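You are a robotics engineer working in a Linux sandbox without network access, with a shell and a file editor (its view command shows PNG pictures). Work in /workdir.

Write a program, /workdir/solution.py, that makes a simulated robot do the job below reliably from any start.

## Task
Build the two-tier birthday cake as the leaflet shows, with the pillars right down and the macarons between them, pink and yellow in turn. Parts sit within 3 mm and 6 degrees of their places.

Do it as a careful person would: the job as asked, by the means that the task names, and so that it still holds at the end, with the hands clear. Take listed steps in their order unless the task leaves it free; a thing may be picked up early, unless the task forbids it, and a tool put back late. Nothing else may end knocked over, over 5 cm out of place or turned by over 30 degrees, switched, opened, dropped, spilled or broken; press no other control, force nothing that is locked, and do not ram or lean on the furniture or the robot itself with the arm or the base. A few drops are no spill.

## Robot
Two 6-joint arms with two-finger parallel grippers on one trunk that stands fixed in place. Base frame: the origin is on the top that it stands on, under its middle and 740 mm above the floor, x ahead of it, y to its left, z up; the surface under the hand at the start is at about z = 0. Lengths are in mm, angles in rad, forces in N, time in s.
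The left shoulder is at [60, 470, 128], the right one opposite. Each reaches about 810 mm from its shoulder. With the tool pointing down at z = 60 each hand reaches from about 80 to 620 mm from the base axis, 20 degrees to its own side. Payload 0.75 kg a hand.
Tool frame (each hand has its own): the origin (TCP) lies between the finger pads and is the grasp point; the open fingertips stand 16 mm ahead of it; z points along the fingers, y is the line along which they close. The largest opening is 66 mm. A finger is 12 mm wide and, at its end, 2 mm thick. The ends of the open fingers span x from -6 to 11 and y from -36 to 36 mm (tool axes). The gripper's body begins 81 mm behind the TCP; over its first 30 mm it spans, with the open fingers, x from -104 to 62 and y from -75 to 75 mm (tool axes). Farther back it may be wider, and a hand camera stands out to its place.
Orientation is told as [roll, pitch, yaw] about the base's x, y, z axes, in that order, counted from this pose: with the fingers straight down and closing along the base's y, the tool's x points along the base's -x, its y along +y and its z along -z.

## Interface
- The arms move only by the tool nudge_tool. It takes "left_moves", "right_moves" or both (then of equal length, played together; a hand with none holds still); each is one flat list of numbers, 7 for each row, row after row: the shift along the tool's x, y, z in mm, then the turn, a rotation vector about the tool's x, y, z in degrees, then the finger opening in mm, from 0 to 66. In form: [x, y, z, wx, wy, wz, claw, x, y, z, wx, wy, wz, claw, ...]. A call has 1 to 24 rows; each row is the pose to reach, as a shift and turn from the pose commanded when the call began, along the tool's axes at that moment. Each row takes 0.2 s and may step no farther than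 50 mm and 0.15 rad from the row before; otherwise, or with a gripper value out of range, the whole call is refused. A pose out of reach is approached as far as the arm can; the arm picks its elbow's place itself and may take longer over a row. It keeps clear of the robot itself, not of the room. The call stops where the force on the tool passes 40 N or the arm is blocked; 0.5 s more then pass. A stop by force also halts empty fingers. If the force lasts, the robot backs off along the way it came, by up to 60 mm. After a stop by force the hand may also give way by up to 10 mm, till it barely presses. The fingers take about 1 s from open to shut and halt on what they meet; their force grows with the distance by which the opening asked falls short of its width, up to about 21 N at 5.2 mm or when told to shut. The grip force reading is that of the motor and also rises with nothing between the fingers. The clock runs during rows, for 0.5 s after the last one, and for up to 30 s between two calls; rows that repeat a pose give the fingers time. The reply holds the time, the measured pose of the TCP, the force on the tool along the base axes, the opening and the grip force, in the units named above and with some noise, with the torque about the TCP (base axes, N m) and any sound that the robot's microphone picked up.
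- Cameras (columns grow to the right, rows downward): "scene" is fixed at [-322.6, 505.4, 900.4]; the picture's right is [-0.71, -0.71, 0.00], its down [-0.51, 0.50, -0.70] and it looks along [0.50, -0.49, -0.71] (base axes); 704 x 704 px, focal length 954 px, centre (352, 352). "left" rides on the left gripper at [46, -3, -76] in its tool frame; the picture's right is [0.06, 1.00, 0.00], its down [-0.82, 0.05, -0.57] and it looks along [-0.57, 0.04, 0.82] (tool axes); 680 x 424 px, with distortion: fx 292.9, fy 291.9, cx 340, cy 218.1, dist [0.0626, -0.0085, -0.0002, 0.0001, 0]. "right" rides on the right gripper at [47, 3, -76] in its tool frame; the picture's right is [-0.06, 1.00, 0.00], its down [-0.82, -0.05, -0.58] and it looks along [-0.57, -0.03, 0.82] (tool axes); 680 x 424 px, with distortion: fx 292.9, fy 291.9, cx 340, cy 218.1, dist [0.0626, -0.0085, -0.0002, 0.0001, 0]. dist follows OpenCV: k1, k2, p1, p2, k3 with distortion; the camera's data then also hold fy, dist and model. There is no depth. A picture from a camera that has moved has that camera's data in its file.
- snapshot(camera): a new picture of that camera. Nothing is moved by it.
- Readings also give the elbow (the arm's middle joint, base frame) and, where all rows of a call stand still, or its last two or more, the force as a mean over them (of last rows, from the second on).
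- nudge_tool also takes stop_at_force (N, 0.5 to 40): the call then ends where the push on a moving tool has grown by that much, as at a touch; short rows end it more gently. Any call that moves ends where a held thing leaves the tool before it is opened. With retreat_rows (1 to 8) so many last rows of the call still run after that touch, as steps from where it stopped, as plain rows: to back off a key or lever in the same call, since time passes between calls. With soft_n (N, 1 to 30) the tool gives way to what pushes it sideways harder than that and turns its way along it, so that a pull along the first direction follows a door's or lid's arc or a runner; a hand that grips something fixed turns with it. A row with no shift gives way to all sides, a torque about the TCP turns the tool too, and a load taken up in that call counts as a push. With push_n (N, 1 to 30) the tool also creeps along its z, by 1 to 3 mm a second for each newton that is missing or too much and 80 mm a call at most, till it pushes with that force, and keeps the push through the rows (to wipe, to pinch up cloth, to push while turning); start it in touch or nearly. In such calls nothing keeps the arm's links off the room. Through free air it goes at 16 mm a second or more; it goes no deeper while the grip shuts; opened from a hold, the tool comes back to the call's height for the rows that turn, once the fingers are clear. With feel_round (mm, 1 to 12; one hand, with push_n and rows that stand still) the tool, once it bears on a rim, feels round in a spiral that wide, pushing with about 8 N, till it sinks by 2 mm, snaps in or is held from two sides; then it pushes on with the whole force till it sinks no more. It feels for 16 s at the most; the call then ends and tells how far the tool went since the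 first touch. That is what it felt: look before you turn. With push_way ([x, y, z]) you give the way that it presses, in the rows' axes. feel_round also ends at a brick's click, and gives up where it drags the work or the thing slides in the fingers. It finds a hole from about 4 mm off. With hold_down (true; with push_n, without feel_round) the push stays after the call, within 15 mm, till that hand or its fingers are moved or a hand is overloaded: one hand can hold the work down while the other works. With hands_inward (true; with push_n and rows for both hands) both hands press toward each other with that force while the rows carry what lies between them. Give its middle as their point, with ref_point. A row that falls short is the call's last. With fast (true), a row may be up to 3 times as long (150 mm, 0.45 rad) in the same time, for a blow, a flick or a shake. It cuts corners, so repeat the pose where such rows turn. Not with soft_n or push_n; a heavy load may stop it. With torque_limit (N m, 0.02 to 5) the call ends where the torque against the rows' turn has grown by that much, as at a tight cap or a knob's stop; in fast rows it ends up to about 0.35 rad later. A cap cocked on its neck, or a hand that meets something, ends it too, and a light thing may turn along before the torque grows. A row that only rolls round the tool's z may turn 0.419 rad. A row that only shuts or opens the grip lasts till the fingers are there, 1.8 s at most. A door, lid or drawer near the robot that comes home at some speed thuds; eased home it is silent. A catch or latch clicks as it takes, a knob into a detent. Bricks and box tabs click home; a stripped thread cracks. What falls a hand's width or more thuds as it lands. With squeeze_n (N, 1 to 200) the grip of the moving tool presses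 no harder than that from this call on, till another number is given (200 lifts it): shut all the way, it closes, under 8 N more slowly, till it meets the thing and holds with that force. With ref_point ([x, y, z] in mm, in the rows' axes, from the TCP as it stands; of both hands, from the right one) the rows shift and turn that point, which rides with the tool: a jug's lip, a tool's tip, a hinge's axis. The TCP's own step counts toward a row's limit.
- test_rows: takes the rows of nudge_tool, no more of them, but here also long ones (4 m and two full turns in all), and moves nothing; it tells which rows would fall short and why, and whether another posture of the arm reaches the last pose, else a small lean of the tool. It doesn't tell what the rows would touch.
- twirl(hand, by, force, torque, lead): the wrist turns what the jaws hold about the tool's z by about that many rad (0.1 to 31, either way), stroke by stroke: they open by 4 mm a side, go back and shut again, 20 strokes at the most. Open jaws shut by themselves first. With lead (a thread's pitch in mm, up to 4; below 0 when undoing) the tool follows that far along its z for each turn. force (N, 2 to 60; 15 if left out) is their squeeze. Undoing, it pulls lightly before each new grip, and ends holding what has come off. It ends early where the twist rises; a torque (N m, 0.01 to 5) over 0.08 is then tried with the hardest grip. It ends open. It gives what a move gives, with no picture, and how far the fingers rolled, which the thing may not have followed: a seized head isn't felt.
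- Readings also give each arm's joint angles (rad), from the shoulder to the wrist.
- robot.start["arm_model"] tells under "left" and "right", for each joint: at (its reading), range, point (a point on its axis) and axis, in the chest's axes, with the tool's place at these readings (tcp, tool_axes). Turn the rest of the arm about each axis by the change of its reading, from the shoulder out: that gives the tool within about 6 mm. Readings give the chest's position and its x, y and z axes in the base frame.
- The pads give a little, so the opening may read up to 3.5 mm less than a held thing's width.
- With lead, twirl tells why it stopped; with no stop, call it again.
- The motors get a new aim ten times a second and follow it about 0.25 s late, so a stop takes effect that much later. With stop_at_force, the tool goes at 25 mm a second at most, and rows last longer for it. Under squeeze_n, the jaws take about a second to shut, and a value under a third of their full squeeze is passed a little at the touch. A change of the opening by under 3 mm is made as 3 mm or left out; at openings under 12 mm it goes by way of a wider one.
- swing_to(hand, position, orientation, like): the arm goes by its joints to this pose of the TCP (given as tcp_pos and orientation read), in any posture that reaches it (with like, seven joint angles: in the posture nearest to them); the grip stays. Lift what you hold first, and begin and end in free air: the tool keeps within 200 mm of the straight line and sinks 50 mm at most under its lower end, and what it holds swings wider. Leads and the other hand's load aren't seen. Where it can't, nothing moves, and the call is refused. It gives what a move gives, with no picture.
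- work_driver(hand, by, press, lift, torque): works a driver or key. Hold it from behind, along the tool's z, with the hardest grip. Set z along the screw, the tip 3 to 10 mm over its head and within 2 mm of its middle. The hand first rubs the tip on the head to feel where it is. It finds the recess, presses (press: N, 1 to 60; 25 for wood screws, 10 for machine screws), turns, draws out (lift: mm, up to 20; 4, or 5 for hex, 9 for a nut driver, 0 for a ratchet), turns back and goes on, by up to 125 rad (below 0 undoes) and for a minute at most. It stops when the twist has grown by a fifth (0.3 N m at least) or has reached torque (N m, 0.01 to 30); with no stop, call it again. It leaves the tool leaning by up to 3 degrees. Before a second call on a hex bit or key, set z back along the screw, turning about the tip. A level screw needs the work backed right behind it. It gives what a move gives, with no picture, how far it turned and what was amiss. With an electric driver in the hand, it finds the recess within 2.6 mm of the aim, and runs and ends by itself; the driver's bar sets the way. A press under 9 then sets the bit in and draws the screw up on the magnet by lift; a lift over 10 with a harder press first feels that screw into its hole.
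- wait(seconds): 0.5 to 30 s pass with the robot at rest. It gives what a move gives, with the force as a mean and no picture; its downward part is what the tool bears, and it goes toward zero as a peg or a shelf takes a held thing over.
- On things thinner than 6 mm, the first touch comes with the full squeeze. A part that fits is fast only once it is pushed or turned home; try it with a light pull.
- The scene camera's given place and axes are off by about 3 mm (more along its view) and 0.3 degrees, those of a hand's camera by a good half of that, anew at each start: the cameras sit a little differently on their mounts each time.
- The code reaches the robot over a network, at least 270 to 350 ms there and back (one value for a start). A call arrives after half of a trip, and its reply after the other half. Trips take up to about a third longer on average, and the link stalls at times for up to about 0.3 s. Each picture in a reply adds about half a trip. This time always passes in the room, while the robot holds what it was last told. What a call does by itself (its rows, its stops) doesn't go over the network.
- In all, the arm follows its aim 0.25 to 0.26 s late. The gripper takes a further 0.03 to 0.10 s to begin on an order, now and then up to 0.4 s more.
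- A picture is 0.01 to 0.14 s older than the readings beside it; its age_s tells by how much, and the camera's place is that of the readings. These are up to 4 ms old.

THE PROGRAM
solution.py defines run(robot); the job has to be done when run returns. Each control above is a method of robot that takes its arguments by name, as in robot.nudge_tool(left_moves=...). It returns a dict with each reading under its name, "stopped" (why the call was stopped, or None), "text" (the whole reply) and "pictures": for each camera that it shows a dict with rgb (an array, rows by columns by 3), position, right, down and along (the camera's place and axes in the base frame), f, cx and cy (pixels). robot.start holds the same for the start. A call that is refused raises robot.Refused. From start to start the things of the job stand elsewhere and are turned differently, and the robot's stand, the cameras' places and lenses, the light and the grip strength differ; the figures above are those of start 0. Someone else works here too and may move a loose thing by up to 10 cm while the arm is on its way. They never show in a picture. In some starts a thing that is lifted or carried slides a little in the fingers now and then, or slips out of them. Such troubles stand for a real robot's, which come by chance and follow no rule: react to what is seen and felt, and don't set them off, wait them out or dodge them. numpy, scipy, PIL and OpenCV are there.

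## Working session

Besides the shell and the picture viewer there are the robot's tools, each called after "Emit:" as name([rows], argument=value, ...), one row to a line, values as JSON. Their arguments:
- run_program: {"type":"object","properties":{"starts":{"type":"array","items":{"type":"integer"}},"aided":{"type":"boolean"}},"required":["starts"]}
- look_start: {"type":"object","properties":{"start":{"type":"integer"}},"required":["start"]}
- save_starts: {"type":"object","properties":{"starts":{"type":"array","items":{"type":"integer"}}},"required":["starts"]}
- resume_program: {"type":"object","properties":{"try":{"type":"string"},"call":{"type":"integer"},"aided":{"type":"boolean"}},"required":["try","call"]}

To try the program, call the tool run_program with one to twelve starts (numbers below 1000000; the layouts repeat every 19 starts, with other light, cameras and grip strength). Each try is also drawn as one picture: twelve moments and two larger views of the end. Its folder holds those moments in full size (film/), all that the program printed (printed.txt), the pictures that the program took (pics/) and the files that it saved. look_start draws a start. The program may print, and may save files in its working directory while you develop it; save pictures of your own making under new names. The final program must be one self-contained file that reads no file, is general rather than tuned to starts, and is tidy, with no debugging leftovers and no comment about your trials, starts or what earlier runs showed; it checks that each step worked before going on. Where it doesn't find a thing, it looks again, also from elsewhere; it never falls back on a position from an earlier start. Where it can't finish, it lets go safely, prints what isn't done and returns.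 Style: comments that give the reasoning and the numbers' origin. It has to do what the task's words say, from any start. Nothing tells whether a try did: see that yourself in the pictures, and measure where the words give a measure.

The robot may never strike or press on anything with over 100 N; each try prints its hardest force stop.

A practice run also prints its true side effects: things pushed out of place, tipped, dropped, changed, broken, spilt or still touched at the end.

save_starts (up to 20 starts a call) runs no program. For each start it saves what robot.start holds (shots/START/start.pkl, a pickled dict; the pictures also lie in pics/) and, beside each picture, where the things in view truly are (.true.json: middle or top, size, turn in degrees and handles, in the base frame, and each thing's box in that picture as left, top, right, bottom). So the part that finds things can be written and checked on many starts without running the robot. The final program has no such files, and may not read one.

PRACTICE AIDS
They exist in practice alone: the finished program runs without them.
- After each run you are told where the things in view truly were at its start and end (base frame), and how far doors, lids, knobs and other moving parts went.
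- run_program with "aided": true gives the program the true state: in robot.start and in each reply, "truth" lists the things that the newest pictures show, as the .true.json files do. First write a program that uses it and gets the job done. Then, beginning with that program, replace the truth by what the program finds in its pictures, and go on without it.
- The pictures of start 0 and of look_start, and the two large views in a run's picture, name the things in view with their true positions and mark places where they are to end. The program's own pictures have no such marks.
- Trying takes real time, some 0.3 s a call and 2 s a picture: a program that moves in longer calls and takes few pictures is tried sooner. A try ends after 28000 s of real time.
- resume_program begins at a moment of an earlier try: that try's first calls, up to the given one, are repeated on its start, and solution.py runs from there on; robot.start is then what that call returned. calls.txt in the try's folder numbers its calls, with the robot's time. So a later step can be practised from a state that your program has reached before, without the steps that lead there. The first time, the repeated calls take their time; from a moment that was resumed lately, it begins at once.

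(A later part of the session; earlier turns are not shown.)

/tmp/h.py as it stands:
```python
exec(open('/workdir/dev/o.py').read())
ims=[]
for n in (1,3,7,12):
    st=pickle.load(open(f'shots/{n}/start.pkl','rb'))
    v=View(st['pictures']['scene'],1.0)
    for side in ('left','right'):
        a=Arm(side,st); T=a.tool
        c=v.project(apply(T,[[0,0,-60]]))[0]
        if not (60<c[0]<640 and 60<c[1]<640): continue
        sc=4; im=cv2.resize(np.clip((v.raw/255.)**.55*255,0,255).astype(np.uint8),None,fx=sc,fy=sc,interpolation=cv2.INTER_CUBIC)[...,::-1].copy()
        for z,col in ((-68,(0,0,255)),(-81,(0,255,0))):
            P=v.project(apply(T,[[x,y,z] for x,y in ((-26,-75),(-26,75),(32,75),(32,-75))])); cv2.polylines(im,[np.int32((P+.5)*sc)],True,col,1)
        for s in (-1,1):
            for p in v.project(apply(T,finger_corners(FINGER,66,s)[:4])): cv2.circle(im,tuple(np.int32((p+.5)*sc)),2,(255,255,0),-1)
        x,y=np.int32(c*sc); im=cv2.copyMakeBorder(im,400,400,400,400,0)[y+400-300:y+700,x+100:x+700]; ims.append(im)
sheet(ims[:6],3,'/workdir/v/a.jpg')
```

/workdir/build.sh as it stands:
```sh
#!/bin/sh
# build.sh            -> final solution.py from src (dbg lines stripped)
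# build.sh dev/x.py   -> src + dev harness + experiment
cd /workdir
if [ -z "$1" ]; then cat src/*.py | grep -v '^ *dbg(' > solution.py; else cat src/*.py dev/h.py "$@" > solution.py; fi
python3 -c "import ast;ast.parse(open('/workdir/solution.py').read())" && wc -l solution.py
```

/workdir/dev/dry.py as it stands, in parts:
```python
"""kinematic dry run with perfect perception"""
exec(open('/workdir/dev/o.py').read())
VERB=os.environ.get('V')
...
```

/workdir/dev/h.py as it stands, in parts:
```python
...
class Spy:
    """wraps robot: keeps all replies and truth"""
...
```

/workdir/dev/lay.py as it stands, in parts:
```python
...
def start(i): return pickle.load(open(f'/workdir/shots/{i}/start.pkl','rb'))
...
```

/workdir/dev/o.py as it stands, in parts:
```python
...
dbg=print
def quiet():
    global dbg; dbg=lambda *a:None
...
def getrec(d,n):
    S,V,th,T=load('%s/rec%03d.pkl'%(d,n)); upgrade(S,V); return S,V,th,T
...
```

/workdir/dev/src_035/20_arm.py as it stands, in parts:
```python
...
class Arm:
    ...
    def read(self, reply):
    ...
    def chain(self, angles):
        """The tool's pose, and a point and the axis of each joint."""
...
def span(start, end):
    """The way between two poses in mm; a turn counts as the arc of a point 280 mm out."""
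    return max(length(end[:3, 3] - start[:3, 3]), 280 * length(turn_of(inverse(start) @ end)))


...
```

```bash
cd /workdir && python3 dev/verdict.py 035; for d in runs/035_*; do echo "== $d"; grep -v '~~MOVED' $d/dbg.txt | grep -E 'SETBACK|STOPPED|END call|out of reach|NO HELPER|SLIPPED|droop|LOST|TEXT.*(left the|thud|sound)' | cut -c1-200 | head -24; done
```

```text
start57 The cake pil 0.0/0 1.0/0 0.0/0 1.0/0 | p r-0.0 t+1.0 | p r-0.0 t+2.0 | y r-1.0 t+1.0 | y r+1.0 t+2.0 | tier 1.0 z141 yaw0 | star 1.0 z204 yaw0 tilt0 | can 0.0/186/0 1.0/186/0 1.0/186/0 0.0/186/0
start58 The cake pil 0.7/0 0.7/0 0.7/0 0.7/0 | p r-1.0 t+0.5 | p r-0.9 t-0.5 | y r-1.0 t+0.5 | y r+1.0 t+0.5 | tier 1.0 z141 yaw0 | star 0.0 z204 yaw3 tilt0 | can 0.1/186/0 0.1/186/0 0.1/186/0 0.1/186/0
start59 The cake pil 0.7/0 1.3/0 0.3/0 1.3/0 | p r+1.2 t-0.9 | p r-1.8 t-1.1 | y r-0.8 t-0.0 | y r-0.7 t-2.0 | tier 1.0 z141 yaw0 | star 0.0 z203 yaw-1 tilt0 | can 0.9/186/0 0.1/186/0 0.9/186/0 1.1/186/0
start60 The cake pil 1.0/0 0.2/0 0.9/0 0.2/0 | p r+0.1 t-0.8 | p r-0.9 t+0.3 | y r-0.9 t+0.3 | y r+0.1 t-0.8 | tier 0.0 z141 yaw0 | star 1.0 z204 yaw1 tilt0 | can 0.6/186/0 1.1/186/0 0.6/186/0 1.2/186/0
start61 The cake pil 1.1/0 0.6/0 1.0/0 0.4/0 | p r-0.8 t+1.5 | p r-0.8 t+1.5 | y r-0.8 t+1.5 | y r+0.4 t-0.4 | tier 1.0 z141 yaw0 | star 1.0 z203 yaw2 tilt0 | can 0.9/185/0 0.8/185/0 0.2/185/0 1.4/185/0
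start62 Not done pil 1.0/0 1.0/0 1.4/0 1.0/0 | p r-0.0 t+0.0 | p r+1.0 t+0.0 | y r+1.0 t+0.0 | y r+0.0 t+0.0 | tier 262.6 z73 yaw-8 | star 381.1 z6 yaw-39 tilt92 | can 580.0/45/0 541.1/45/0 461.3/45/0 421.5/45/0
start63 The cake pil 1.3/0 0.7/0 0.7/0 0.7/0 | p r+0.2 t-0.0 | p r+0.2 t+1.0 | y r-1.9 t-0.9 | y r+0.2 t-0.0 | tier 0.0 z141 yaw0 | star 1.0 z204 yaw1 tilt0 | can 0.9/186/0 0.1/186/0 1.1/186/0 1.1/186/0
start64 The cake pil 0.7/0 0.7/0 0.7/0 0.7/0 | p r-0.8 t-0.0 | p r+0.2 t-1.0 | y r-0.8 t-0.0 | y r+1.2 t+0.1 | tier 1.0 z141 yaw0 | star 0.0 z204 yaw2 tilt0 | can 0.9/186/0 0.1/186/0 0.1/186/0 0.1/186/0
start65 The cake pil 0.0/0 0.0/0 1.0/0 1.0/0 | p r-1.0 t+0.0 | p r+0.0 t-1.0 | y r-1.0 t+0.0 | y r+1.0 t+0.0 | tier 1.0 z141 yaw0 | star 1.0 z203 yaw2 tilt0 | can 1.0/186/0 1.0/186/0 1.0/186/0 0.0/186/0
start68 The cake pil 1.4/0 0.5/0 0.5/0 0.5/0 | p r-0.8 t+1.2 | p r+0.2 t+0.3 | y r+0.3 t-0.7 | y r-0.9 t+2.2 | tier 1.0 z141 yaw0 | star 1.0 z204 yaw2 tilt0 | can 0.6/186/0 1.1/186/0 1.2/186/0 0.4/186/0
start70 The cake pil 1.6/0 1.5/0 0.9/0 0.6/0 | p r-2.0 t-1.4 | p r+2.1 t+0.4 | y r-1.0 t-0.5 | y r-0.0 t-1.5 | tier 0.0 z140 yaw0 | star 1.0 z203 yaw1 tilt0 | can 0.1/186/0 0.1/186/0 1.0/186/0 1.0/186/0
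start72 The cake pil 0.5/0 1.4/0 0.5/0 1.4/0 | p r-0.7 t+0.8 | p r-0.6 t+1.8 | y r-0.7 t-0.2 | y r+1.3 t+0.6 | tier 1.0 z141 yaw0 | star 0.0 z204 yaw0 tilt0 | can 0.4/186/0 0.6/186/0 1.0/186/0 0.4/186/0
== runs/035_start57
   held droop 1.2 squash 0.174 TRUE [296.0, -271.0, 107.0] tilt 1 yaw -105.0 est-true [-0.7 -3.   5. ]
   STOPPED None 417
!!! SETBACK the candle did not come up call 418 t 824.3
END call 533 t 1051.9 real 1263 cpu 151
== runs/035_start58
!!! SETBACK the yellow macaron is not where it was call 211 t 422.1
   STOPPED None 246
!!! SETBACK the yellow macaron did not come up call 247 t 505.9
   held droop 1.6 squash 0.168 TRUE [358.0, -195.0, 107.0] tilt 1 yaw -103.0 est-true [6.2 6.6 2.8]
END call 584 t 1155.1 real 1400 cpu 170
== runs/035_start59
   held droop 0.9 squash 0.198 TRUE [381.0, -389.0, 108.0] tilt 1 yaw -109.0 est-true [3.6 1.9 4.6]
      hyp SLIPPED 0.78
      hyp SLIPPED 0.78
END call 553 t 998.2 real 1260 cpu 133
== runs/035_start60
   held droop 8.9 squash 0.198 TRUE [313.0, -210.0, 99.0] tilt 9 yaw -92.0 est-true [ 4.9 -2.4  4. ]
   STOPPED None 503
!!! SETBACK the candle did not come up call 504 t 926.8
END call 626 t 1159.9 real 1369 cpu 155
== runs/035_start61
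   LOST leaflet 0.29110512129380056
   held droop 0.9 squash 0.185 TRUE [372.0, -276.0, 108.0] tilt 0 yaw -72.0 est-true [-0.6  1.3  4.7]
END call 486 t 930.0 real 1142 cpu 128
== runs/035_start62
   STOPPED None 193
!!! SETBACK the pink macaron did not come up call 194 t 429.1
      hyp SLIPPED 0.66
   held droop 22.9 squash 0.243 TRUE [277.0, -247.0, 82.0] tilt 25 yaw -93.0 est-true [-1.7  1.   5.3]
!!! SETBACK the top tier hung too far down call 337 t 729.5
!!! SETBACK the top tier is not where it was call 378 t 829.3
!!! SETBACK the top tier is not where it was call 421 t 942.6
END call 425 t 960.7 real 1074 cpu 129
== runs/035_start63
   LOST leaflet 0.26217228464419473
   held droop 6.4 squash 0.174 TRUE [383.0, -292.0, 102.0] tilt 7 yaw -96.0 est-true [6.6 2.4 4.9]
END call 522 t 1004.8 real 1190 cpu 138
== runs/035_start64
   held droop 1.9 squash 0.195 TRUE [330.0, -175.0, 105.0] tilt 2 yaw -71.0 est-true [6.7 6.4 3.5]
END call 518 t 1015.9 real 1211 cpu 132
== runs/035_start65
   held droop 1.1 squash 0.183 TRUE [326.0, -257.0, 108.0] tilt 1 yaw -111.0 est-true [4.6 1.2 3.8]
END call 524 t 987.4 real 1217 cpu 133
== runs/035_start68
!!! SETBACK the fingers do not get around the pink macaron call 205 t 385.6
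   held droop 1.5 squash 0.171 TRUE [351.0, -239.0, 106.0] tilt 1 yaw -66.0 est-true [ 9.  -2.1  3.7]
END call 542 t 1035.4 real 1216 cpu 135
== runs/035_start70
   STOPPED None 188
!!! SETBACK the pink macaron did not come up call 189 t 365.5
      hyp SLIPPED 0.73
   held droop 5.4 squash 0.170 TRUE [381.0, -319.0, 104.0] tilt 5 yaw -97.0 est-true [4.5 1.1 3.7]
!!! SETBACK the candle is not to be seen in the fingers call 426 t 793.2
      hyp SLIPPED 0.56
!!! SETBACK the candle could not be aimed at its place call 505 t 938.0
END call 692 t 1291.5 real 1572 cpu 186
== runs/035_start72
   held droop 2.1 squash 0.093 TRUE [385.0, -283.0, 100.0] tilt 7 yaw -78.0 est-true [ 1.5 -0.7  9. ]
!!! SETBACK the fingers did not get the candle call 457 t 877.1
END call 628 t 1194.2 real 1408 cpu 156
```

```bash
cd /workdir && for s in 57 58 60 62 70; do echo "== $s"; grep -v '~~MOVED' runs/035_start$s/dbg.txt | grep -B9 -A3 'STOPPED' | cut -c1-220; done; grep -h TEXT runs/035_*/dbg.txt | sed 's/[-0-9.]\+/#/g' | sort | uniq -c | sort -rn | head
```

```text
== 57
   choice 5.5 
PICK candle right h43/45 call 404 794.2
      close rec089.pkl
      fit088 candle 0.89
      close rec090.pkl
      fit089 candle 0.85
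      close rec091.pkl
      fit090 candle 0.89
   around [-0.34 -0.33  0.41] TRUE [398.0, 131.0, 45.0] tilt 0 yaw -64.0 est-true [-1.2  0.3 -0.5]
   STOPPED None 417
!!! SETBACK the candle did not come up call 418 t 824.3
      test large cake [263.2  -47.32  -0.  ] -0 [0.63 0.79 0.81 0.74 0.76 0.43 0.94 0.86 0.67 0.76]
   cand [261. -54.] 38 0.20
== 58
   choice 4.7 
PICK yellow macaron left h14/42s call 235 475.4
      close rec041.pkl
      fit040 yellow macaron 0.94
      close rec042.pkl
      fit041 yellow macaron 0.96
      close rec043.pkl
      fit042 yellow macaron 0.84
   around [-1.09 -0.11  0.47] TRUE [241.0, -169.0, 11.0] tilt 0 yaw -62.0 est-true [ 4.5  4.9 -0.5]
   STOPPED None 246
!!! SETBACK the yellow macaron did not come up call 247 t 505.9
      test large cake [301.52  64.17  -0.  ] -1 [0.64 0.67 0.95 0.83 0.88 0.92]
      test leaflet [538.1   -1.41  -0.  ] -7 [0.82]
== 60
   choice 3.5 
PICK candle right h43/58 call 491 893.7
      close rec111.pkl
      fit110 candle 0.91
      close rec112.pkl
      fit111 candle 0.85
      close rec113.pkl
      fit112 candle 0.77
   around [-0.5  -0.03 -0.52] TRUE [291.0, 184.0, 45.0] tilt 0 yaw -90.0 est-true [ 1.3 -1.5 -0.5]
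   STOPPED None 503
!!! SETBACK the candle did not come up call 504 t 926.8
      test large cake [331.45  18.74  -0.  ] 3 [0.59 0.82 0.52 0.59 0.5  0.53 0.95 0.77 1.   0.78]
   cand [327.   9.] -45 0.18
== 62
   choice 6.6 
PICK pink macaron left h14/30s call 181 402.6
      close rec032.pkl
      fit031 pink macaron 0.95
      close rec033.pkl
      fit032 pink macaron 0.96
      close rec034.pkl
      fit033 pink macaron 0.99
   around [ 0.07 -0.23 -0.83] TRUE [119.0, -168.0, 11.0] tilt 0 yaw -81.0 est-true [-0.2  0.2 -0.5]
   STOPPED None 193
!!! SETBACK the pink macaron did not come up call 194 t 429.1
      test large cake [221.7    9.95  -0.01] -0 [0.74 0.93 0.9  0.85 0.87]
      test leaflet [451.37 -53.13  -0.  ] 1 [0.78]
== 70
   choice 6.7 
PICK pink macaron left h14/30s call 177 342.8
      close rec032.pkl
      fit031 pink macaron 0.93
      close rec033.pkl
      fit032 pink macaron 0.97
      close rec034.pkl
      fit033 pink macaron 0.95
   around [-0.24 -0.01 -1.47] TRUE [150.0, -185.0, 11.0] tilt 0 yaw 150.0 est-true [ 5.4  1.2 -0.5]
   STOPPED None 188
!!! SETBACK the pink macaron did not come up call 189 t 365.5
      test large cake [323.33 -32.54  -0.  ] 2 [0.82 0.94 0.98 0.81 0.89]
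      test leaflet [565.27 -34.67   0.  ] 0 [0.86]
     36    ~~TEXT # taken
     36    ~~TEXT # right joints allow a turn about the tool's z of: [#, #]
     36    ~~TEXT # left joints allow a turn about the tool's z of: [#, #]
```

```bash
cd /workdir && cat dev/res.py dev/resume.txt; ls runs/035_start70/st*.pkl | head -20; sed -n '175,192p' runs/035_start70/calls.txt; grep -v '~~MOVED' runs/033_start51/dbg.txt | grep -A12 'PICK pink macaron left' | cut -c1-200
```

```text
def run(robot):
    R=Spy(robot); path,mode=open('/workdir/dev/resume.txt').read().split()[:2]; S=load(path); S.robot=R; S.take(robot.start) if 'left_tcp_pos' in robot.start else None
    try:
        if mode=='work':
            try: S.work()
            except Trouble as t: dbg('!!! SETBACK',t); S.setbacks.append(S.step); S.build()
        else: S.build()
        S.leave()
    except Exception: dbg(traceback.format_exc()); print(traceback.format_exc()[-500:])
    dbg('END call',R.n,'t',R.t,keep(S))
012_start3 8 14 251
runs/035_start70/st052.pkl
runs/035_start70/st094.pkl
runs/035_start70/st121.pkl
runs/035_start70/st150.pkl
runs/035_start70/st177.pkl
runs/035_start70/st213.pkl
runs/035_start70/st226.pkl
runs/035_start70/st257.pkl
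runs/035_start70/st282.pkl
runs/035_start70/st306.pkl
runs/035_start70/st316.pkl
runs/035_start70/st350.pkl
runs/035_start70/st383.pkl
runs/035_start70/st451.pkl
runs/035_start70/st531.pkl
runs/035_start70/st546.pkl
runs/035_start70/st583.pkl
runs/035_start70/st618.pkl
runs/035_start70/st648.pkl
runs/035_start70/st681.pkl
175 342.8 s nudge_tool
176 343.1 s snapshot
177 343.6 s snapshot
178 348.4 s nudge_tool
179 351.7 s nudge_tool
180 352.8 s nudge_tool
181 353.1 s snapshot
182 355.2 s nudge_tool
183 355.5 s snapshot
184 357.4 s nudge_tool
185 357.7 s snapshot
186 359.6 s nudge_tool
187 362.8 s nudge_tool
188 364.4 s nudge_tool
189 365.5 s swing_to
190 366.8 s wait
191 370.7 s nudge_tool
192 374.1 s nudge_tool
PICK pink macaron left h14/30s call 168 334.6
      close rec031.pkl
      fit030 pink macaron 0.96
      close rec032.pkl
      fit031 pink macaron 0.93
      close rec033.pkl
      fit032 pink macaron 0.89
   around [-0.53  0.53 -0.46] TRUE [150.0, -185.0, 11.0] tilt 0 yaw 150.0 est-true [ 6.2  1.2 -0.5]
      gauge rec034.pkl 
      hyp  0.81
      fit033 pink macaron 0.81
      slip [ 0.23 -0.21  0.04] [-0.27 -0.03 -0.  ] gap 35.2
      gauge rec035.pkl 
```

```bash
cd /workdir && cat > dev/e21.py <<'E'
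def run(robot):
    R=Spy(robot); R.r=robot
    dbg({k:v for k,v in robot.start.items() if k not in('pictures','truth','arm_model')})
    print(robot.start['text'][:1500])
E
./build.sh dev/e21.py; python3 - <<'E'
exec(open('/workdir/dev/o.py').read()); quiet()
for s,n in ((70,34),(62,34),(57,91),(60,113)):
    S,V,th,T=getrec('/workdir/runs/035_start%d'%s,n); a=V[0].arm
    print(s,a.side,'span cmd-read %.1f'%span(a.read_pose,a.chain(a.command)[0]),a.chain(a.command)[0][:3,3]-a.read_pose[:3,3],(a.command-a.angles)*1e3,a.angles,a.way,a.learned*1e3)
E
```

```text
2234 solution.py
70 left span cmd-read 17.4 [ 4.95 -6.03 15.54] [ -6.35 -11.5  -19.51  -0.55  -4.71  -8.01] [ 1.45  0.84  1.   -0.09  0.81  0.17] [-1.  1. -1.  1. -1. -1.] [[-0.7  -0.06 -3.23  0.04  0.16  1.19]
 [ 0.63  2.67  1.66 -2.94 -0.45  2.57]]
62 left span cmd-read 14.9 [-1.24 -6.25 13.51] [  2.72 -10.5  -16.57   1.96  -4.34  -2.78] [ 1.46  0.75  1.16  0.08  0.71 -0.15] [ 1.  1. -1. -1. -1. -1.] [[ 0.2   0.99  4.54  2.4  -1.36  2.85]
 [-2.48 -1.16  4.1  -4.74 -1.82  1.14]]
57 right span cmd-read 16.2 [-0.74  5.95 15.01] [  6.27 -10.93 -16.99   2.15  -4.13   1.49] [ 0.94  0.84  0.99  0.63  0.68 -0.95] [ 1.  1. -1. -1. -1.  1.] [[ 4.72  3.81  2.85  1.07 -0.51  4.81]
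 [ 1.61  0.7   0.27 -3.68 -0.44 -2.09]]
60 right span cmd-read 16.4 [ 3.6   3.68 15.61] [ -5.64 -12.76 -19.07   3.37  -3.86  -7.76] [ 1.44  0.94  0.94 -1.09  0.87  1.53] [-1.  1. -1.  1. -1. -1.] [[-1.68  3.3   2.75  1.45  1.18 -1.33]
 [-0.01 -2.26 -0.34  1.68  1.35 -3.57]]
```

Emit:
resume_program(try="035_start70", call=188, aided=true)

```text
start 70: the program ran to its end; ended at 365 s after 0 calls; force stops 0; side effects: tc macaron0 is still touched; picture: runs/036_start70/film.png
truly, at the start (base frame, mm): large blue cake middle [318.0, -31.0, 35.0], turned -88.0 degrees; white cake pillar middle [307.0, 279.0, 59.0], turned -91.0 degrees; white cake pillar middle [306.0, 234.0, 59.0], turned -91.0 degrees; white cake pillar middle [306.0, 189.0, 59.0], turned -91.0 degrees; white cake pillar middle [306.0, 144.0, 59.0], turned -91.0 degrees; pink macaron middle [150.0, -185.0, 11.0], turned 150.0 degrees; yellow macaron middle [265.0, -229.0, 11.0], turned -77.0 degrees; pink macaron middle [181.0, -407.0, 11.0], turned -93.0 degrees; yellow macaron middle [170.0, -331.0, 11.0], turned -119.0 degrees; small white cake middle [381.0, -314.0, 69.0], turned -97.0 degrees; red candle middle [495.0, 287.0, 45.0], turned -107.0 degrees; red candle middle [483.0, 249.0, 45.0], turned -107.0 degrees; red candle middle [459.0, 173.0, 45.0], turned -107.0 degrees; red candle middle [448.0, 134.0, 45.0], turned -107.0 degrees; gold star topper middle [127.0, 231.0, 6.0], turned 136.0 degrees; steel riser ring middle [381.0, -314.0, 25.0], turned -97.0 degrees
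truly, at the end (base frame, mm): large blue cake middle [318.0, -31.0, 35.0], turned -88.0 degrees; white cake pillar middle [359.0, -70.0, 67.0], turned -73.0 degrees; white cake pillar middle [280.0, -73.0, 67.0], turned -73.0 degrees; white cake pillar middle [357.0, 9.0, 67.0], turned -58.0 degrees; white cake pillar middle [277.0, 7.0, 67.0], turned -118.0 degrees; pink macaron middle [152.0, -186.0, 19.0], turned 150.0 degrees; yellow macaron middle [265.0, -229.0, 11.0], turned -77.0 degrees; pink macaron middle [181.0, -407.0, 11.0], turned -93.0 degrees; small white cake middle [381.0, -314.0, 69.0], turned -97.0 degrees; red candle middle [495.0, 287.0, 45.0], turned -107.0 degrees; red candle middle [483.0, 249.0, 45.0], turned -107.0 degrees; red candle middle [459.0, 173.0, 45.0], turned -107.0 degrees; red candle middle [448.0, 134.0, 45.0], turned -107.0 degrees; gold star topper middle [127.0, 231.0, 6.0], turned 136.0 degrees; steel riser ring middle [381.0, -314.0, 25.0], turned -97.0 degrees; pillar block middle [306.0, 212.0, 18.0], turned -90.0 degrees
time_s: 364.4
left_tcp_pos: [155.7, -178.5, 28.3]
left_orientation: [0.008, -0.508, -1.331]
left_contact_force: [-0.1, 0.6, -1.2]
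left_ft_torque: [-0.05, 0.04, 0.01]
left_opening: 35.1
left_gripper_force: 3.7
left_joint angles: [1.443, 0.873, 0.0, 0.942, -0.086, 0.824, 0.154]
left_elbow: [93.9, 204.1, 275.0]
right_tcp_pos: [259.2, -386.7, 290.5]
right_orientation: [0.024, -0.124, 0.387]
right_contact_force: [0.1, 0.7, -0.9]
right_ft_torque: [-0.02, 0.01, -0.06]
right_opening: 65.9
right_gripper_force: 0.1
right_joint angles: [0.37, -0.527, 0.0, 1.857, 0.028, 1.689, -0.016]
right_elbow: [-33.1, -506.1, 417.1]
left joints allow a turn about the tool's z of: [3.142, -2.793]
chest position: [-0.1, -0.0, 128.0]
chest axes: [[1.0, 0.0, 0.0], [0.0, 1.0, 0.0], [0.0, 0.0, 1.0]]
```

```bash
cd /workdir && grep -v '~~MOVED' runs/035_start62/dbg.txt | sed -n '/PICK tier/,$p' | grep -v -E 'cand |test (pillar|candle|leaflet|pink|yellow|star|large)' | cut -c1-220 | head -70; grep MOVED runs/035_start62/dbg.txt | grep -E 'riser|small' | head -20
```

```text
PICK tier right 5.710984983652334 86.29915730899678 1.0 call 314 672.9
      close rec060.pkl
      fit059 top tier 0.88
      close rec061.pkl
      fit060 top tier 0.85
   around [-0.1  -0.44  0.63] TRUE [277.0, -246.0, 69.0] tilt 0 yaw -93.0 est-true [-3.2 -1.2  4. ]
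      gauge rec062.pkl 
      hyp SLIPPED 0.66
      fit061 top tier 0.65
      slip [2.9  2.27 2.02] [-22.21   0.59   0.45] gap 18.3
   held droop 22.9 squash 0.243 TRUE [277.0, -247.0, 82.0] tilt 25 yaw -93.0 est-true [-1.7  1.   5.3]
!!! SETBACK the top tier hung too far down call 337 t 729.5
      test top tier [ 274.51 -248.08   50.  ] -6 [0.49]
      test top tier [ 274.55 -247.95   50.  ] -8 [0.49]
      test top tier [ -5.14 -77.91  50.  ] 15 [0.01]
      test top tier [ 274.43 -235.43   50.  ] -48 [0.13]
=== STEP 8 call 362 t 784.0 real 955 cpu 112
      check rec063.pkl
      fit062 large cake 0.85 pillar 0.95 pillar 0.90 pillar 1.00 pillar 0.97 pink macaron 0.95 yellow macaron 1.00 yellow macaron 1.00 pink macaron 0.93
   seated pillar [ 39.46 -39.85  12.1 ] [-0.11 -0.1  -0.  ] squash 0.000 agree 0.95 0.85 TRUE [262.0, -28.0, 67.0] tilt 0 yaw 122.0 est-true [-0.9 -1.5  0.1]
   seated pillar [-39.13 -40.28  12.29] [-0.15 -0.02  0.  ] squash 0.000 agree 0.90 0.85 TRUE [184.0, -29.0, 67.0] tilt 0 yaw 107.0 est-true [-1.4 -0.8  0.3]
   seated pillar [39.57 40.24 12.16] [ 0.06 -0.04  0.  ] squash 0.000 agree 1.00 0.85 TRUE [262.0, 52.0, 67.0] tilt 0 yaw -180.0 est-true [-0.7 -1.5  0.2]
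   seated pillar [-39.13  39.96  12.33] [-0.02 -0.03 -0.  ] squash 0.000 agree 0.97 0.85 TRUE [183.0, 51.0, 67.0] tilt 0 yaw 109.0 est-true [-0.4 -0.7  0.3]
   seated pink macaron [ 0.37 71.81 70.56] [-0.09 -0.82  0.  ] squash 0.000 agree 0.95 0.85 TRUE [223.0, 84.0, 81.0] tilt 0 yaw -95.0 est-true [-1.  -1.9  0.1]
   seated yellow macaron [72.14 -0.15 70.43] [-1.3   0.48 -0.02] squash -0.000 agree 1.00 0.85 TRUE [295.0, 12.0, 81.0] tilt 0 yaw -66.0 est-true [-1.  -1.7 -0.1]
   seated yellow macaron [-72.49   0.22  70.54] [-0.61  1.99 -0.01] squash -0.000 agree 1.00 0.85 TRUE [150.0, 12.0, 81.0] tilt 0 yaw 151.0 est-true [-0.4 -1.3  0. ]
   seated pink macaron [ -0.34 -71.87  70.37] [ 0.74  0.82 -0.03] squash 0.000 agree 0.93 0.85 TRUE [223.0, -61.0, 81.0] tilt 0 yaw 124.0 est-true [-1.5 -0.7 -0.1]
=== STEP 8 call 371 t 812.4 real 974 cpu 115
PICK tier right 1.4284050821070986 82.23952821379487 1.0 call 371 812.4
      close rec064.pkl
      fit063 top tier 0.24
!!! SETBACK the top tier is not where it was call 378 t 829.3
      test top tier [ 274.22 -248.43   50.  ] -8 [0.5]
      test top tier [ 274.17 -248.59   50.  ] -8 [0.5]
      test top tier [ -16.94 -343.28   50.  ] 7 [0.1]
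      test top tier [491.24 461.34  50.  ] 38 [0.03]
      test top tier [501.9  448.12  50.  ] -7 [0.05]
=== STEP 8 call 403 t 885.5 real 1030 cpu 125
      check rec065.pkl
      fit064 large cake 0.83 pillar 0.96 pillar 0.95 pillar 1.00 pillar 0.96 pink macaron 0.95 yellow macaron 1.00 yellow macaron 0.99 pink macaron 0.93
   seated pillar [ 39.31 -39.81  12.13] [-0.11 -0.   -0.  ] squash 0.000 agree 0.96 0.83 TRUE [262.0, -28.0, 67.0] tilt 0 yaw 122.0 est-true [-0.9 -1.5  0.1]
   seated pillar [-39.22 -40.37  12.3 ] [-0.19  0.02  0.  ] squash 0.000 agree 0.95 0.83 TRUE [184.0, -29.0, 67.0] tilt 0 yaw 107.0 est-true [-1.4 -0.9  0.3]
   seated pillar [39.49 40.38 12.21] [ 0.1  -0.01  0.  ] squash 0.000 agree 1.00 0.83 TRUE [262.0, 52.0, 67.0] tilt 0 yaw -180.0 est-true [-0.6 -1.5  0.2]
   seated pillar [-39.33  39.93  12.47] [-0.05  0.05 -0.  ] squash 0.000 agree 0.96 0.83 TRUE [183.0, 51.0, 67.0] tilt 0 yaw 109.0 est-true [-0.4 -0.7  0.5]
   seated pink macaron [ 0.26 71.83 70.6 ] [-0.14 -0.86  0.  ] squash 0.000 agree 0.95 0.83 TRUE [223.0, 84.0, 81.0] tilt 0 yaw -95.0 est-true [-1.  -1.9  0.1]
   seated yellow macaron [72.27  0.08 70.38] [-0.73  0.11 -0.02] squash -0.000 agree 1.00 0.83 TRUE [295.0, 12.0, 81.0] tilt 0 yaw -66.0 est-true [-0.9 -1.6 -0.1]
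   seated yellow macaron [-72.6    0.14  70.45] [-0.92  2.1  -0.01] squash -0.000 agree 0.99 0.83 TRUE [150.0, 12.0, 81.0] tilt 0 yaw 151.0 est-true [-0.4 -1.4 -0.1]
   seated pink macaron [ -0.21 -71.98  70.24] [ 0.35  0.83 -0.04] squash 0.000 agree 0.93 0.83 TRUE [223.0, -61.0, 81.0] tilt 0 yaw 124.0 est-true [-1.3 -0.8 -0.3]
=== STEP 8 call 412 t 913.6 real 1051 cpu 128
PICK tier right -0.8316967172107814 97.06227914851816 -1.0 call 412 913.6
      close rec066.pkl
      fit065 top tier 0.32
!!! SETBACK the top tier is not where it was call 421 t 942.6
END call 425 t 960.7 real 1074 cpu 129
   ~~MOVED small white cake [ 276. -247.   82.] by 8 call 327
   ~~MOVED steel riser ring [ 275. -253.   25.] by 7 call 327
   ~~MOVED small white cake [ 277. -240.   81.] by 7 call 331
   ~~MOVED small white cake [ 276. -237.   72.] by 10 call 332
```

View /workdir/runs/035_start62/film.png

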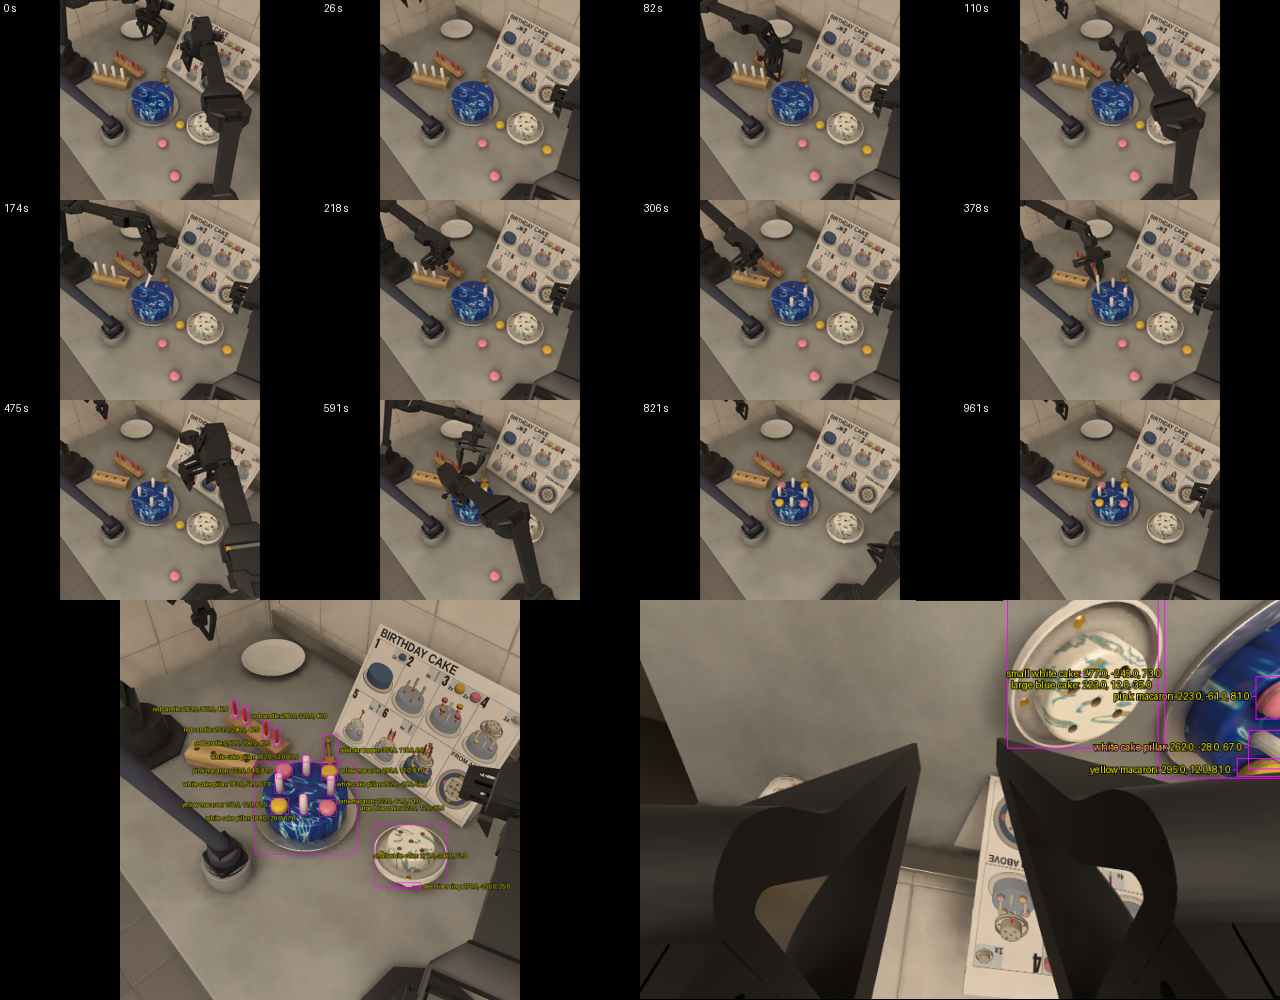

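```bash
cd /workdir && for d in runs/03[235]_*; do grep -v '~~MOVED' $d/dbg.txt | grep -B1 'held droop' | tr '\n' ' ' | sed 's/ \+/ /g; s/slip//g' | cut -c1-330; echo " <- $d"; done | grep droop; ls runs/029_*/; grep -v '~~' runs/029_start*/dbg.txt | head -60 | cut -c1-220
```

```text
  [-2.28 1.02 0.8 ] [-11.55 -0.82 -0.57] gap 13.8 held droop 11.2 squash 0.170 TRUE [299.0, -276.0, 99.0] tilt 10 yaw -106.0 est-true [-1.2 -0.7 5.7] --  [0.68 1.77 1. ] [-5.82 0.43 -1.36] gap 13.0 held droop 6.6 squash 0.167 TRUE [299.0, -274.0, 101.0] tilt 7 yaw -108.0 est-true [-0. 0.4 6. ] 
  [-0.53 4.92 0.98] [ 0.41 0.6 -4.22] gap 10.7 held droop 1.6 squash 0.175 TRUE [430.0, -204.0, 100.0] tilt 2 yaw -108.0 est-true [10.5 0.9 4.8] 
  [ 2.26 -1.53 0.59] [-0.53 -0.22 3.48] gap 10.6 held droop 0.8 squash 0.190 TRUE [379.0, -390.0, 108.0] tilt 0 yaw -109.0 est-true [-3.7 1.8 5.9] 
  [0.35 0.55 0.93] [ 0.07 0.82 -0.5 ] gap 11.0 held droop 1.3 squash 0.165 TRUE [312.0, -210.0, 107.0] tilt 1 yaw -92.0 est-true [ 2.8 -1. 4. ] 
  [0.78 1.74 0.51] [-6.26 0.45 -0.54] gap 13.0 held droop 7.1 squash 0.163 TRUE [371.0, -272.0, 98.0] tilt 7 yaw -71.0 est-true [-5.2 -1. 5. ] 
  [0.11 0.18 0.34] [-1.52 0.11 0.14] gap 11.0 held droop 2.3 squash 0.183 TRUE [278.0, -249.0, 105.0] tilt 2 yaw -93.0 est-true [-5.5 1. 3.5] 
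  [-0.15 0.25 0.39] [-5.44 -1.39 -0.97] gap 12.6 held droop 6.4 squash 0.177 TRUE [357.0, -193.0, 100.0] tilt 6 yaw -104.0 est-true [5.4 5.1 4.4] 
  [-3.11 1.56 1.5 ] [ 0.24 -0.43 -0.37] gap 9.8 held droop 0.9 squash 0.208 TRUE [382.0, -193.0, 110.0] tilt 1 yaw -127.0 est-true [ 2.6 -2.9 3.6] 
  [0.46 0.16 0.63] [-0.91 0.03 0.18] gap 10.7 held droop 1.2 squash 0.167 TRUE [374.0, -282.0, 108.0] tilt 1 yaw -98.0 est-true [-3.6 1.1 3.3] 
  [-0.28 -3.11 1.09] [-0.67 0.57 -0.67] gap 10.3 held droop 1.6 squash 0.183 TRUE [392.0, -318.0, 106.0] tilt 1 yaw -90.0 est-true [ 4. -0.7 4.9] 
  [-3.44 -2.42 -0.83] [-10.33 0.01 -2.19] gap 13.6 held droop 10.6 squash 0.156 TRUE [381.0, -315.0, 97.0] tilt 9 yaw -99.0 est-true [ 4.1 -0.4 2.2] 
  [0.73 0.34 0.77] [-0.96 -0.17 1.97] gap 10.6 held droop 1.2 squash 0.172 TRUE [252.0, -333.0, 107.0] tilt 0 yaw -112.0 est-true [5.6 2.1 4.9] 
  [-0.42 0.96 0.86] [-7.3 -2.01 -0.06] gap 13.3 held droop 8.1 squash 0.174 TRUE [267.0, -290.0, 99.0] tilt 8 yaw -109.0 est-true [4.6 3.8 5.9] 
  [-1.12 -0.06 0.55] [-4.02 -0.11 -0.94] gap 11.7 held droop 4.3 squash 0.171 TRUE [258.0, -253.0, 104.0] tilt 4 yaw -94.0 est-true [8.9 1.9 3.3] 
  [-0.89 -0.23 1.33] [-0.85 -0.02 0.93] gap 10.6 held droop 1.2 squash 0.174 TRUE [296.0, -271.0, 107.0] tilt 1 yaw -105.0 est-true [-0.7 -3. 5. ] 
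  [0.96 0.22 0.58] [-0.95 0.05 -0.81] gap 10.6 held droop 1.6 squash 0.168 TRUE [358.0, -195.0, 107.0] tilt 1 yaw -103.0 est-true [6.2 6.6 2.8] 
  [ 1. -0.49 0.82] [-0.32 0.11 0.75] gap 10.3 held droop 0.9 squash 0.198 TRUE [381.0, -389.0, 108.0] tilt 1 yaw -109.0 est-true [3.6 1.9 4.6] 
  [ 0.16 -0.45 0.8 ] [ 1.87 8.02 -0.38] gap 13.4 held droop 8.9 squash 0.198 TRUE [313.0, -210.0, 99.0] tilt 9 yaw -92.0 est-true [ 4.9 -2.4 4. ] 
  [-0.55 -2.72 0.9 ] [-0.28 0.09 -1.4 ] gap 10.2 held droop 0.9 squash 0.185 TRUE [372.0, -276.0, 108.0] tilt 0 yaw -72.0 est-true [-0.6 1.3 4.7] 
  [2.9 2.27 2.02] [-22.21 0.59 0.45] gap 18.3 held droop 22.9 squash 0.243 TRUE [277.0, -247.0, 82.0] tilt 25 yaw -93.0 est-true [-1.7 1. 5.3] 
  [-0.12 -0.5 1.52] [0.98 5.78 0.48] gap 12.5 held droop 6.4 squash 0.174 TRUE [383.0, -292.0, 102.0] tilt 7 yaw -96.0 est-true [6.6 2.4 4.9] 
  [1.42 0.2 0.36] [-1.21 0.08 -0.61] gap 10.9 held droop 1.9 squash 0.195 TRUE [330.0, -175.0, 105.0] tilt 2 yaw -71.0 est-true [6.7 6.4 3.5] 
  [-0.39 0.53 0.9 ] [-0.35 0.18 1.12] gap 10.7 held droop 1.1 squash 0.183 TRUE [326.0, -257.0, 108.0] tilt 1 yaw -111.0 est-true [4.6 1.2 3.8] 
  [ 0.1 -1.69 0.39] [-0.85 0.07 -0.44] gap 10.8 held droop 1.5 squash 0.171 TRUE [351.0, -239.0, 106.0] tilt 1 yaw -66.0 est-true [ 9. -2.1 3.7] 
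  [ 0.15 -0.86 0.37] [-4.79 0.25 0.35] gap 12.2 held droop 5.4 squash 0.170 TRUE [381.0, -319.0, 104.0] tilt 5 yaw -97.0 est-true [4.5 1.1 3.7] 
  [ 5.44 -0.03 2.14] [-1.16 0.67 5.54] gap 12.6 held droop 2.1 squash 0.093 TRUE [385.0, -283.0, 100.0] tilt 7 yaw -78.0 est-true [ 1.5 -0.7 9. ] 
runs/029_start1/:
cal.pkl
calls.txt
dbg.txt
film
film.png
fit001.jpg
fit002.jpg
fit003.jpg
fit004.jpg
fit005.jpg
fit006.jpg
fit007.jpg
fit008.jpg
fit009.jpg
fit010.jpg
pics
printed.txt
solution.py

runs/029_start12/:
cal.pkl
calls.txt
dbg.txt
film
film.png
fit001.jpg
fit002.jpg
fit003.jpg
fit004.jpg
fit005.jpg
fit006.jpg
fit007.jpg
fit008.jpg
fit009.jpg
fit010.jpg
pics
printed.txt
solution.py

runs/029_start13/:
cal.pkl
calls.txt
dbg.txt
film
film.png
fit001.jpg
fit002.jpg
fit003.jpg
fit004.jpg
pics
printed.txt
solution.py

runs/029_start6/:
cal.pkl
calls.txt
dbg.txt
film
film.png
fit001.jpg
fit002.jpg
fit003.jpg
fit004.jpg
fit005.jpg
fit006.jpg
fit007.jpg
fit008.jpg
fit009.jpg
fit010.jpg
pics
printed.txt
solution.py

runs/029_start7/:
cal.pkl
calls.txt
dbg.txt
film
film.png
fit001.jpg
fit002.jpg
fit003.jpg
fit004.jpg
fit005.jpg
fit006.jpg
fit007.jpg
fit008.jpg
fit009.jpg
fit010.jpg
pics
printed.txt
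solution.py

runs/029_start8/:
cal.pkl
calls.txt
dbg.txt
film
film.png
fit001.jpg
fit002.jpg
fit003.jpg
fit004.jpg
fit005.jpg
fit006.jpg
pics
printed.txt
solution.py
runs/029_start1/dbg.txt:table left [143.77 138.86 120.83] 658
runs/029_start1/dbg.txt:table right [125.19 119.35 100.46] 802
runs/029_start1/dbg.txt:      fit001 fingers 0.59
runs/029_start1/dbg.txt:      fit002 fingers 0.63
runs/029_start1/dbg.txt:cake [303.96  62.98  -0.  ] [299.0, 59.0, 35.0] 0.929342492639843
runs/029_start1/dbg.txt:CAL call 32
runs/029_start1/dbg.txt:--- 1 17.25 9.25 27 5 0
runs/029_start1/dbg.txt:      fit003 top tier 0.88
runs/029_start1/dbg.txt:      fit004 top tier 0.87
runs/029_start1/dbg.txt:shut     t 79.1 gap 11.6 gf 4.3 squash 0.035 (0.83) tip r 52.6 z 4.2 dip 20.2 [357.0, -192.0, 70.0] tilt 0.5 Fz -0.2 
runs/029_start1/dbg.txt:up       t 88.8 gap 13.3 gf 6.8 squash 0.165 (0.84) tip r 51.3 z 9.5 dip 0.9 [354.0, -195.0, 96.0] tilt 8.5 Fz -1.9 
runs/029_start1/dbg.txt:down     t 99.9 gap 10.4 gf 3.3 squash 0.129 (0.83) tip r 50.3 z 6.4 dip 13.2 [360.0, -189.0, 73.0] tilt 7.4 Fz -2.1 
runs/029_start1/dbg.txt:off      t 109.4 gap 26.6 gf 0.1 squash 0.005 (0.87) tip r 110.5 z 28.1 dip 19.9 [358.0, -198.0, 69.0] tilt 0.1 Fz -1.3 
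runs/029_start1/dbg.txt:--- 1 17.25 9.25 27 5 0
runs/029_start1/dbg.txt:      fit005 top tier 0.88
runs/029_start1/dbg.txt:      fit006 top tier 0.88
runs/029_start1/dbg.txt:shut     t 122.2 gap 11.6 gf 5.3 squash 0.040 (0.84) tip r 53.0 z 3.9 dip 20.4 [358.0, -198.0, 70.0] tilt 0.4 Fz 1.2 
runs/029_start1/dbg.txt:up       t 132.2 gap 17.3 gf 6.3 squash 0.164 (0.81) tip r 54.8 z 11.1 dip 0.6 [358.0, -198.0, 84.0] tilt 20.2 Fz -1.3 
runs/029_start1/dbg.txt:down     t 143.3 gap 10.9 gf 4.3 squash 0.119 (0.85) tip r 53.3 z 7.5 dip 13.0 [360.0, -190.0, 73.0] tilt 7.9 Fz -2.8 
runs/029_start1/dbg.txt:off      t 152.8 gap 27.1 gf 0.0 squash 0.002 (0.86) tip r 113.9 z 26.5 dip 20.1 [357.0, -199.0, 69.0] tilt 0.0 Fz -1.4 
runs/029_start1/dbg.txt:--- 1 17.25 9.25 27 5 0
runs/029_start1/dbg.txt:      fit007 top tier 0.90
runs/029_start1/dbg.txt:      fit008 top tier 0.86
runs/029_start1/dbg.txt:shut     t 165.7 gap 11.6 gf 3.9 squash 0.032 (0.85) tip r 52.9 z 4.2 dip 20.1 [358.0, -199.0, 70.0] tilt 0.1 Fz 1.0 
runs/029_start1/dbg.txt:up       t 175.5 gap 10.3 gf 8.3 squash 0.188 (0.83) tip r 50.2 z 9.3 dip 0.7 [357.0, -201.0, 108.0] tilt 0.6 Fz -2.7 
runs/029_start1/dbg.txt:down     t 186.7 gap 9.6 gf 6.8 squash 0.161 (0.86) tip r 50.5 z 7.3 dip 13.1 [361.0, -197.0, 73.0] tilt 7.5 Fz -3.8 
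runs/029_start1/dbg.txt:off      t 196.3 gap 26.6 gf 0.0 squash -0.002 (0.86) tip r 113.7 z 28.4 dip 19.9 [360.0, -202.0, 69.0] tilt 0.1 Fz -0.7 
runs/029_start1/dbg.txt:--- 1 17.25 9.25 27 5 0
runs/029_start1/dbg.txt:      fit009 top tier 0.88
runs/029_start1/dbg.txt:      fit010 top tier 0.86
runs/029_start1/dbg.txt:shut     t 209.1 gap 11.3 gf 4.4 squash 0.033 (0.85) tip r 51.2 z 4.4 dip 20.0 [360.0, -203.0, 70.0] tilt -0.3 Fz -0.6 
runs/029_start1/dbg.txt:up       t 218.8 gap 9.5 gf 9.6 squash 0.218 (0.84) tip r 48.3 z 8.5 dip 0.6 [359.0, -207.0, 108.0] tilt 0.0 Fz -2.4 
runs/029_start1/dbg.txt:down     t 229.8 gap 8.7 gf 8.4 squash 0.176 (0.83) tip r 47.8 z 7.1 dip 13.2 [361.0, -202.0, 73.0] tilt 7.3 Fz -3.3 
runs/029_start1/dbg.txt:off      t 239.3 gap 26.7 gf 0.1 squash 0.028 (0.85) tip r 117.3 z 17.0 dip 19.8 [363.0, -200.0, 72.0] tilt 3.9 Fz -1.3 
runs/029_start12/dbg.txt:table left [120.42 111.52  97.34] 825
runs/029_start12/dbg.txt:table right [124.16 112.91  99.32] 681
runs/029_start12/dbg.txt:      fit001 fingers 0.61
runs/029_start12/dbg.txt:      fit002 fingers 0.62
runs/029_start12/dbg.txt:cake [323.94 -48.51  -0.  ] [316.0, -49.0, 35.0] 0.9513406156901688
runs/029_start12/dbg.txt:CAL call 34
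runs/029_start12/dbg.txt:--- 1 17.25 9.25 27 5 0
runs/029_start12/dbg.txt:      fit003 top tier 0.86
runs/029_start12/dbg.txt:      fit004 top tier 0.85
runs/029_start12/dbg.txt:shut     t 80.6 gap 11.1 gf 10.8 squash 0.089 (0.82) tip r 51.0 z 3.1 dip 19.8 [391.0, -313.0, 71.0] tilt -0.1 Fz 0.0 
runs/029_start12/dbg.txt:up       t 90.0 gap 10.8 gf 7.3 squash 0.190 (0.81) tip r 49.0 z 8.5 dip 0.7 [392.0, -316.0, 107.0] tilt 1.5 Fz -1.0 
runs/029_start12/dbg.txt:down     t 100.9 gap 9.8 gf 4.7 squash 0.153 (0.84) tip r 49.6 z 6.3 dip 12.7 [389.0, -311.0, 73.0] tilt 6.8 Fz -3.5 
runs/029_start12/dbg.txt:off      t 109.8 gap 26.7 gf 0.0 squash 0.019 (0.84) tip r 117.7 z 27.7 dip 19.7 [389.0, -312.0, 69.0] tilt 0.1 Fz -0.7 
runs/029_start12/dbg.txt:--- 1 17.25 9.25 27 5 0
runs/029_start12/dbg.txt:      fit005 top tier 0.86
runs/029_start12/dbg.txt:      fit006 top tier 0.85
runs/029_start12/dbg.txt:shut     t 122.0 gap 10.6 gf 11.0 squash 0.100 (0.82) tip r 51.8 z 3.1 dip 19.8 [390.0, -313.0, 72.0] tilt -0.3 Fz 0.3 
runs/029_start12/dbg.txt:up       t 131.3 gap 10.4 gf 7.3 squash 0.191 (0.83) tip r 49.8 z 7.4 dip 0.6 [390.0, -315.0, 107.0] tilt 0.9 Fz -1.7 
runs/029_start12/dbg.txt:down     t 142.2 gap 9.5 gf 4.2 squash 0.139 (0.83) tip r 50.3 z 6.1 dip 13.0 [387.0, -311.0, 73.0] tilt 7.2 Fz -3.1 
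runs/029_start12/dbg.txt:off      t 151.3 gap 26.5 gf 0.1 squash 0.019 (0.83) tip r 119.3 z 26.5 dip 19.8 [388.0, -310.0, 69.0] tilt 0.1 Fz -0.6 
runs/029_start12/dbg.txt:--- 1 17.25 9.25 27 5 0
runs/029_start12/dbg.txt:      fit007 top tier 0.86
runs/029_start12/dbg.txt:      fit008 top tier 0.87
runs/029_start12/dbg.txt:shut     t 163.4 gap 11.3 gf 2.8 squash 0.060 (0.83) tip r 53.4 z 2.1 dip 20.0 [388.0, -310.0, 70.0] tilt -0.2 Fz 0.3 
runs/029_start12/dbg.txt:up       t 173.3 gap 10.2 gf 7.3 squash 0.195 (0.81) tip r 50.1 z 7.2 dip 0.5 [390.0, -314.0, 108.0] tilt 0.5 Fz -1.4 
runs/029_start12/dbg.txt:down     t 184.2 gap 9.4 gf 4.6 squash 0.145 (0.83) tip r 50.1 z 5.7 dip 13.0 [387.0, -309.0, 73.0] tilt 7.3 Fz -2.9 
```

```bash
cd /workdir && sed -n '312,338p' runs/035_start62/calls.txt | tr '\n' ';'; cat > dev/e22.py <<'E'
def run(robot):
    R=Spy(robot); r=robot.start
    print({k:r[k] for k in ('time_s','right_opening','right_gripper_force','right_tcp_pos','right_contact_force')},[t for t in r['truth'] if 'small' in t['name'] or 'riser' in t['name']])
E
./build.sh dev/e22.py
```

```text
312 666.8 s snapshot;313 672.9 s nudge_tool;314 673.2 s snapshot;315 679.1 s nudge_tool;316 683.0 s nudge_tool;317 687.7 s nudge_tool;318 688.7 s nudge_tool;319 689.1 s snapshot;320 689.6 s snapshot;321 691.7 s nudge_tool;322 692.1 s snapshot;323 692.6 s snapshot;324 695.0 s nudge_tool;325 697.3 s nudge_tool;326 700.9 s nudge_tool;327 703.3 s wait;328 709.0 s nudge_tool;329 711.3 s wait;330 711.6 s snapshot;331 712.2 s snapshot;332 715.9 s nudge_tool;333 720.9 s nudge_tool;334 722.1 s nudge_tool;335 725.2 s nudge_tool;336 726.5 s nudge_tool;337 729.5 s nudge_tool;338 730.9 s wait;2233 solution.py
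```

Emit:
resume_program(try="035_start62", call=324, aided=true)

```text
start 62: the program ran to its end; ended at 695 s after 0 calls; force stops 0; side effects: none; picture: runs/037_start62/film.png
truly, at the start (base frame, mm): large blue cake middle [223.0, 12.0, 35.0], turned -90.0 degrees; white cake pillar middle [133.0, 321.0, 59.0], turned -60.0 degrees; white cake pillar middle [156.0, 282.0, 59.0], turned -60.0 degrees; white cake pillar middle [179.0, 243.0, 59.0], turned -60.0 degrees; white cake pillar middle [202.0, 204.0, 59.0], turned -60.0 degrees; pink macaron middle [119.0, -168.0, 11.0], turned -81.0 degrees; yellow macaron middle [236.0, -153.0, 11.0], turned 92.0 degrees; pink macaron middle [61.0, -297.0, 11.0], turned -10.0 degrees; yellow macaron middle [289.0, -360.0, 11.0], turned -66.0 degrees; small white cake middle [277.0, -246.0, 69.0], turned -93.0 degrees; red candle middle [283.0, 365.0, 45.0], turned -85.0 degrees; red candle middle [286.0, 326.0, 45.0], turned -85.0 degrees; red candle middle [293.0, 246.0, 45.0], turned -85.0 degrees; red candle middle [297.0, 206.0, 45.0], turned -85.0 degrees; gold star topper middle [393.0, 118.0, 6.0], turned -39.0 degrees; cake leaflet middle [544.0, -50.0, 133.0], turned -89.0 degrees
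truly, at the end (base frame, mm): large blue cake middle [223.0, 12.0, 35.0], turned -90.0 degrees; white cake pillar middle [262.0, 52.0, 67.0], turned -180.0 degrees; white cake pillar middle [184.0, -29.0, 67.0], turned 107.0 degrees; white cake pillar middle [262.0, -28.0, 67.0], turned 122.0 degrees; yellow macaron middle [150.0, 12.0, 81.0], turned 151.0 degrees; pink macaron middle [223.0, -61.0, 81.0], turned 124.0 degrees; yellow macaron middle [295.0, 12.0, 81.0], turned -66.0 degrees; small white cake middle [277.0, -246.0, 69.0], turned -93.0 degrees; red candle middle [283.0, 365.0, 45.0], turned -85.0 degrees; red candle middle [286.0, 326.0, 45.0], turned -85.0 degrees; red candle middle [293.0, 246.0, 45.0], turned -85.0 degrees; red candle middle [297.0, 206.0, 45.0], turned -85.0 degrees; gold star topper middle [393.0, 118.0, 6.0], turned -39.0 degrees; steel riser ring middle [277.0, -246.0, 25.0], turned -93.0 degrees; cake leaflet middle [544.0, -50.0, 133.0], turned -89.0 degrees; pillar block middle [167.0, 263.0, 18.0], turned -60.0 degrees
{'time_s': 695.0, 'right_opening': 26.7, 'right_gripper_force': 0.0, 'right_tcp_pos': [278.7, -320.4, 53.6], 'right_contact_force': [0.5, 0.2, 0.9]} [{'name': 'small white cake', 'centre': [277.0, -246.0, 69.0], 'size': [144.0, 144.0, 54.0], 'yaw': -93.0, 'tilt': 0, 'foot_top_z': [42.0, 96.0]}]
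```

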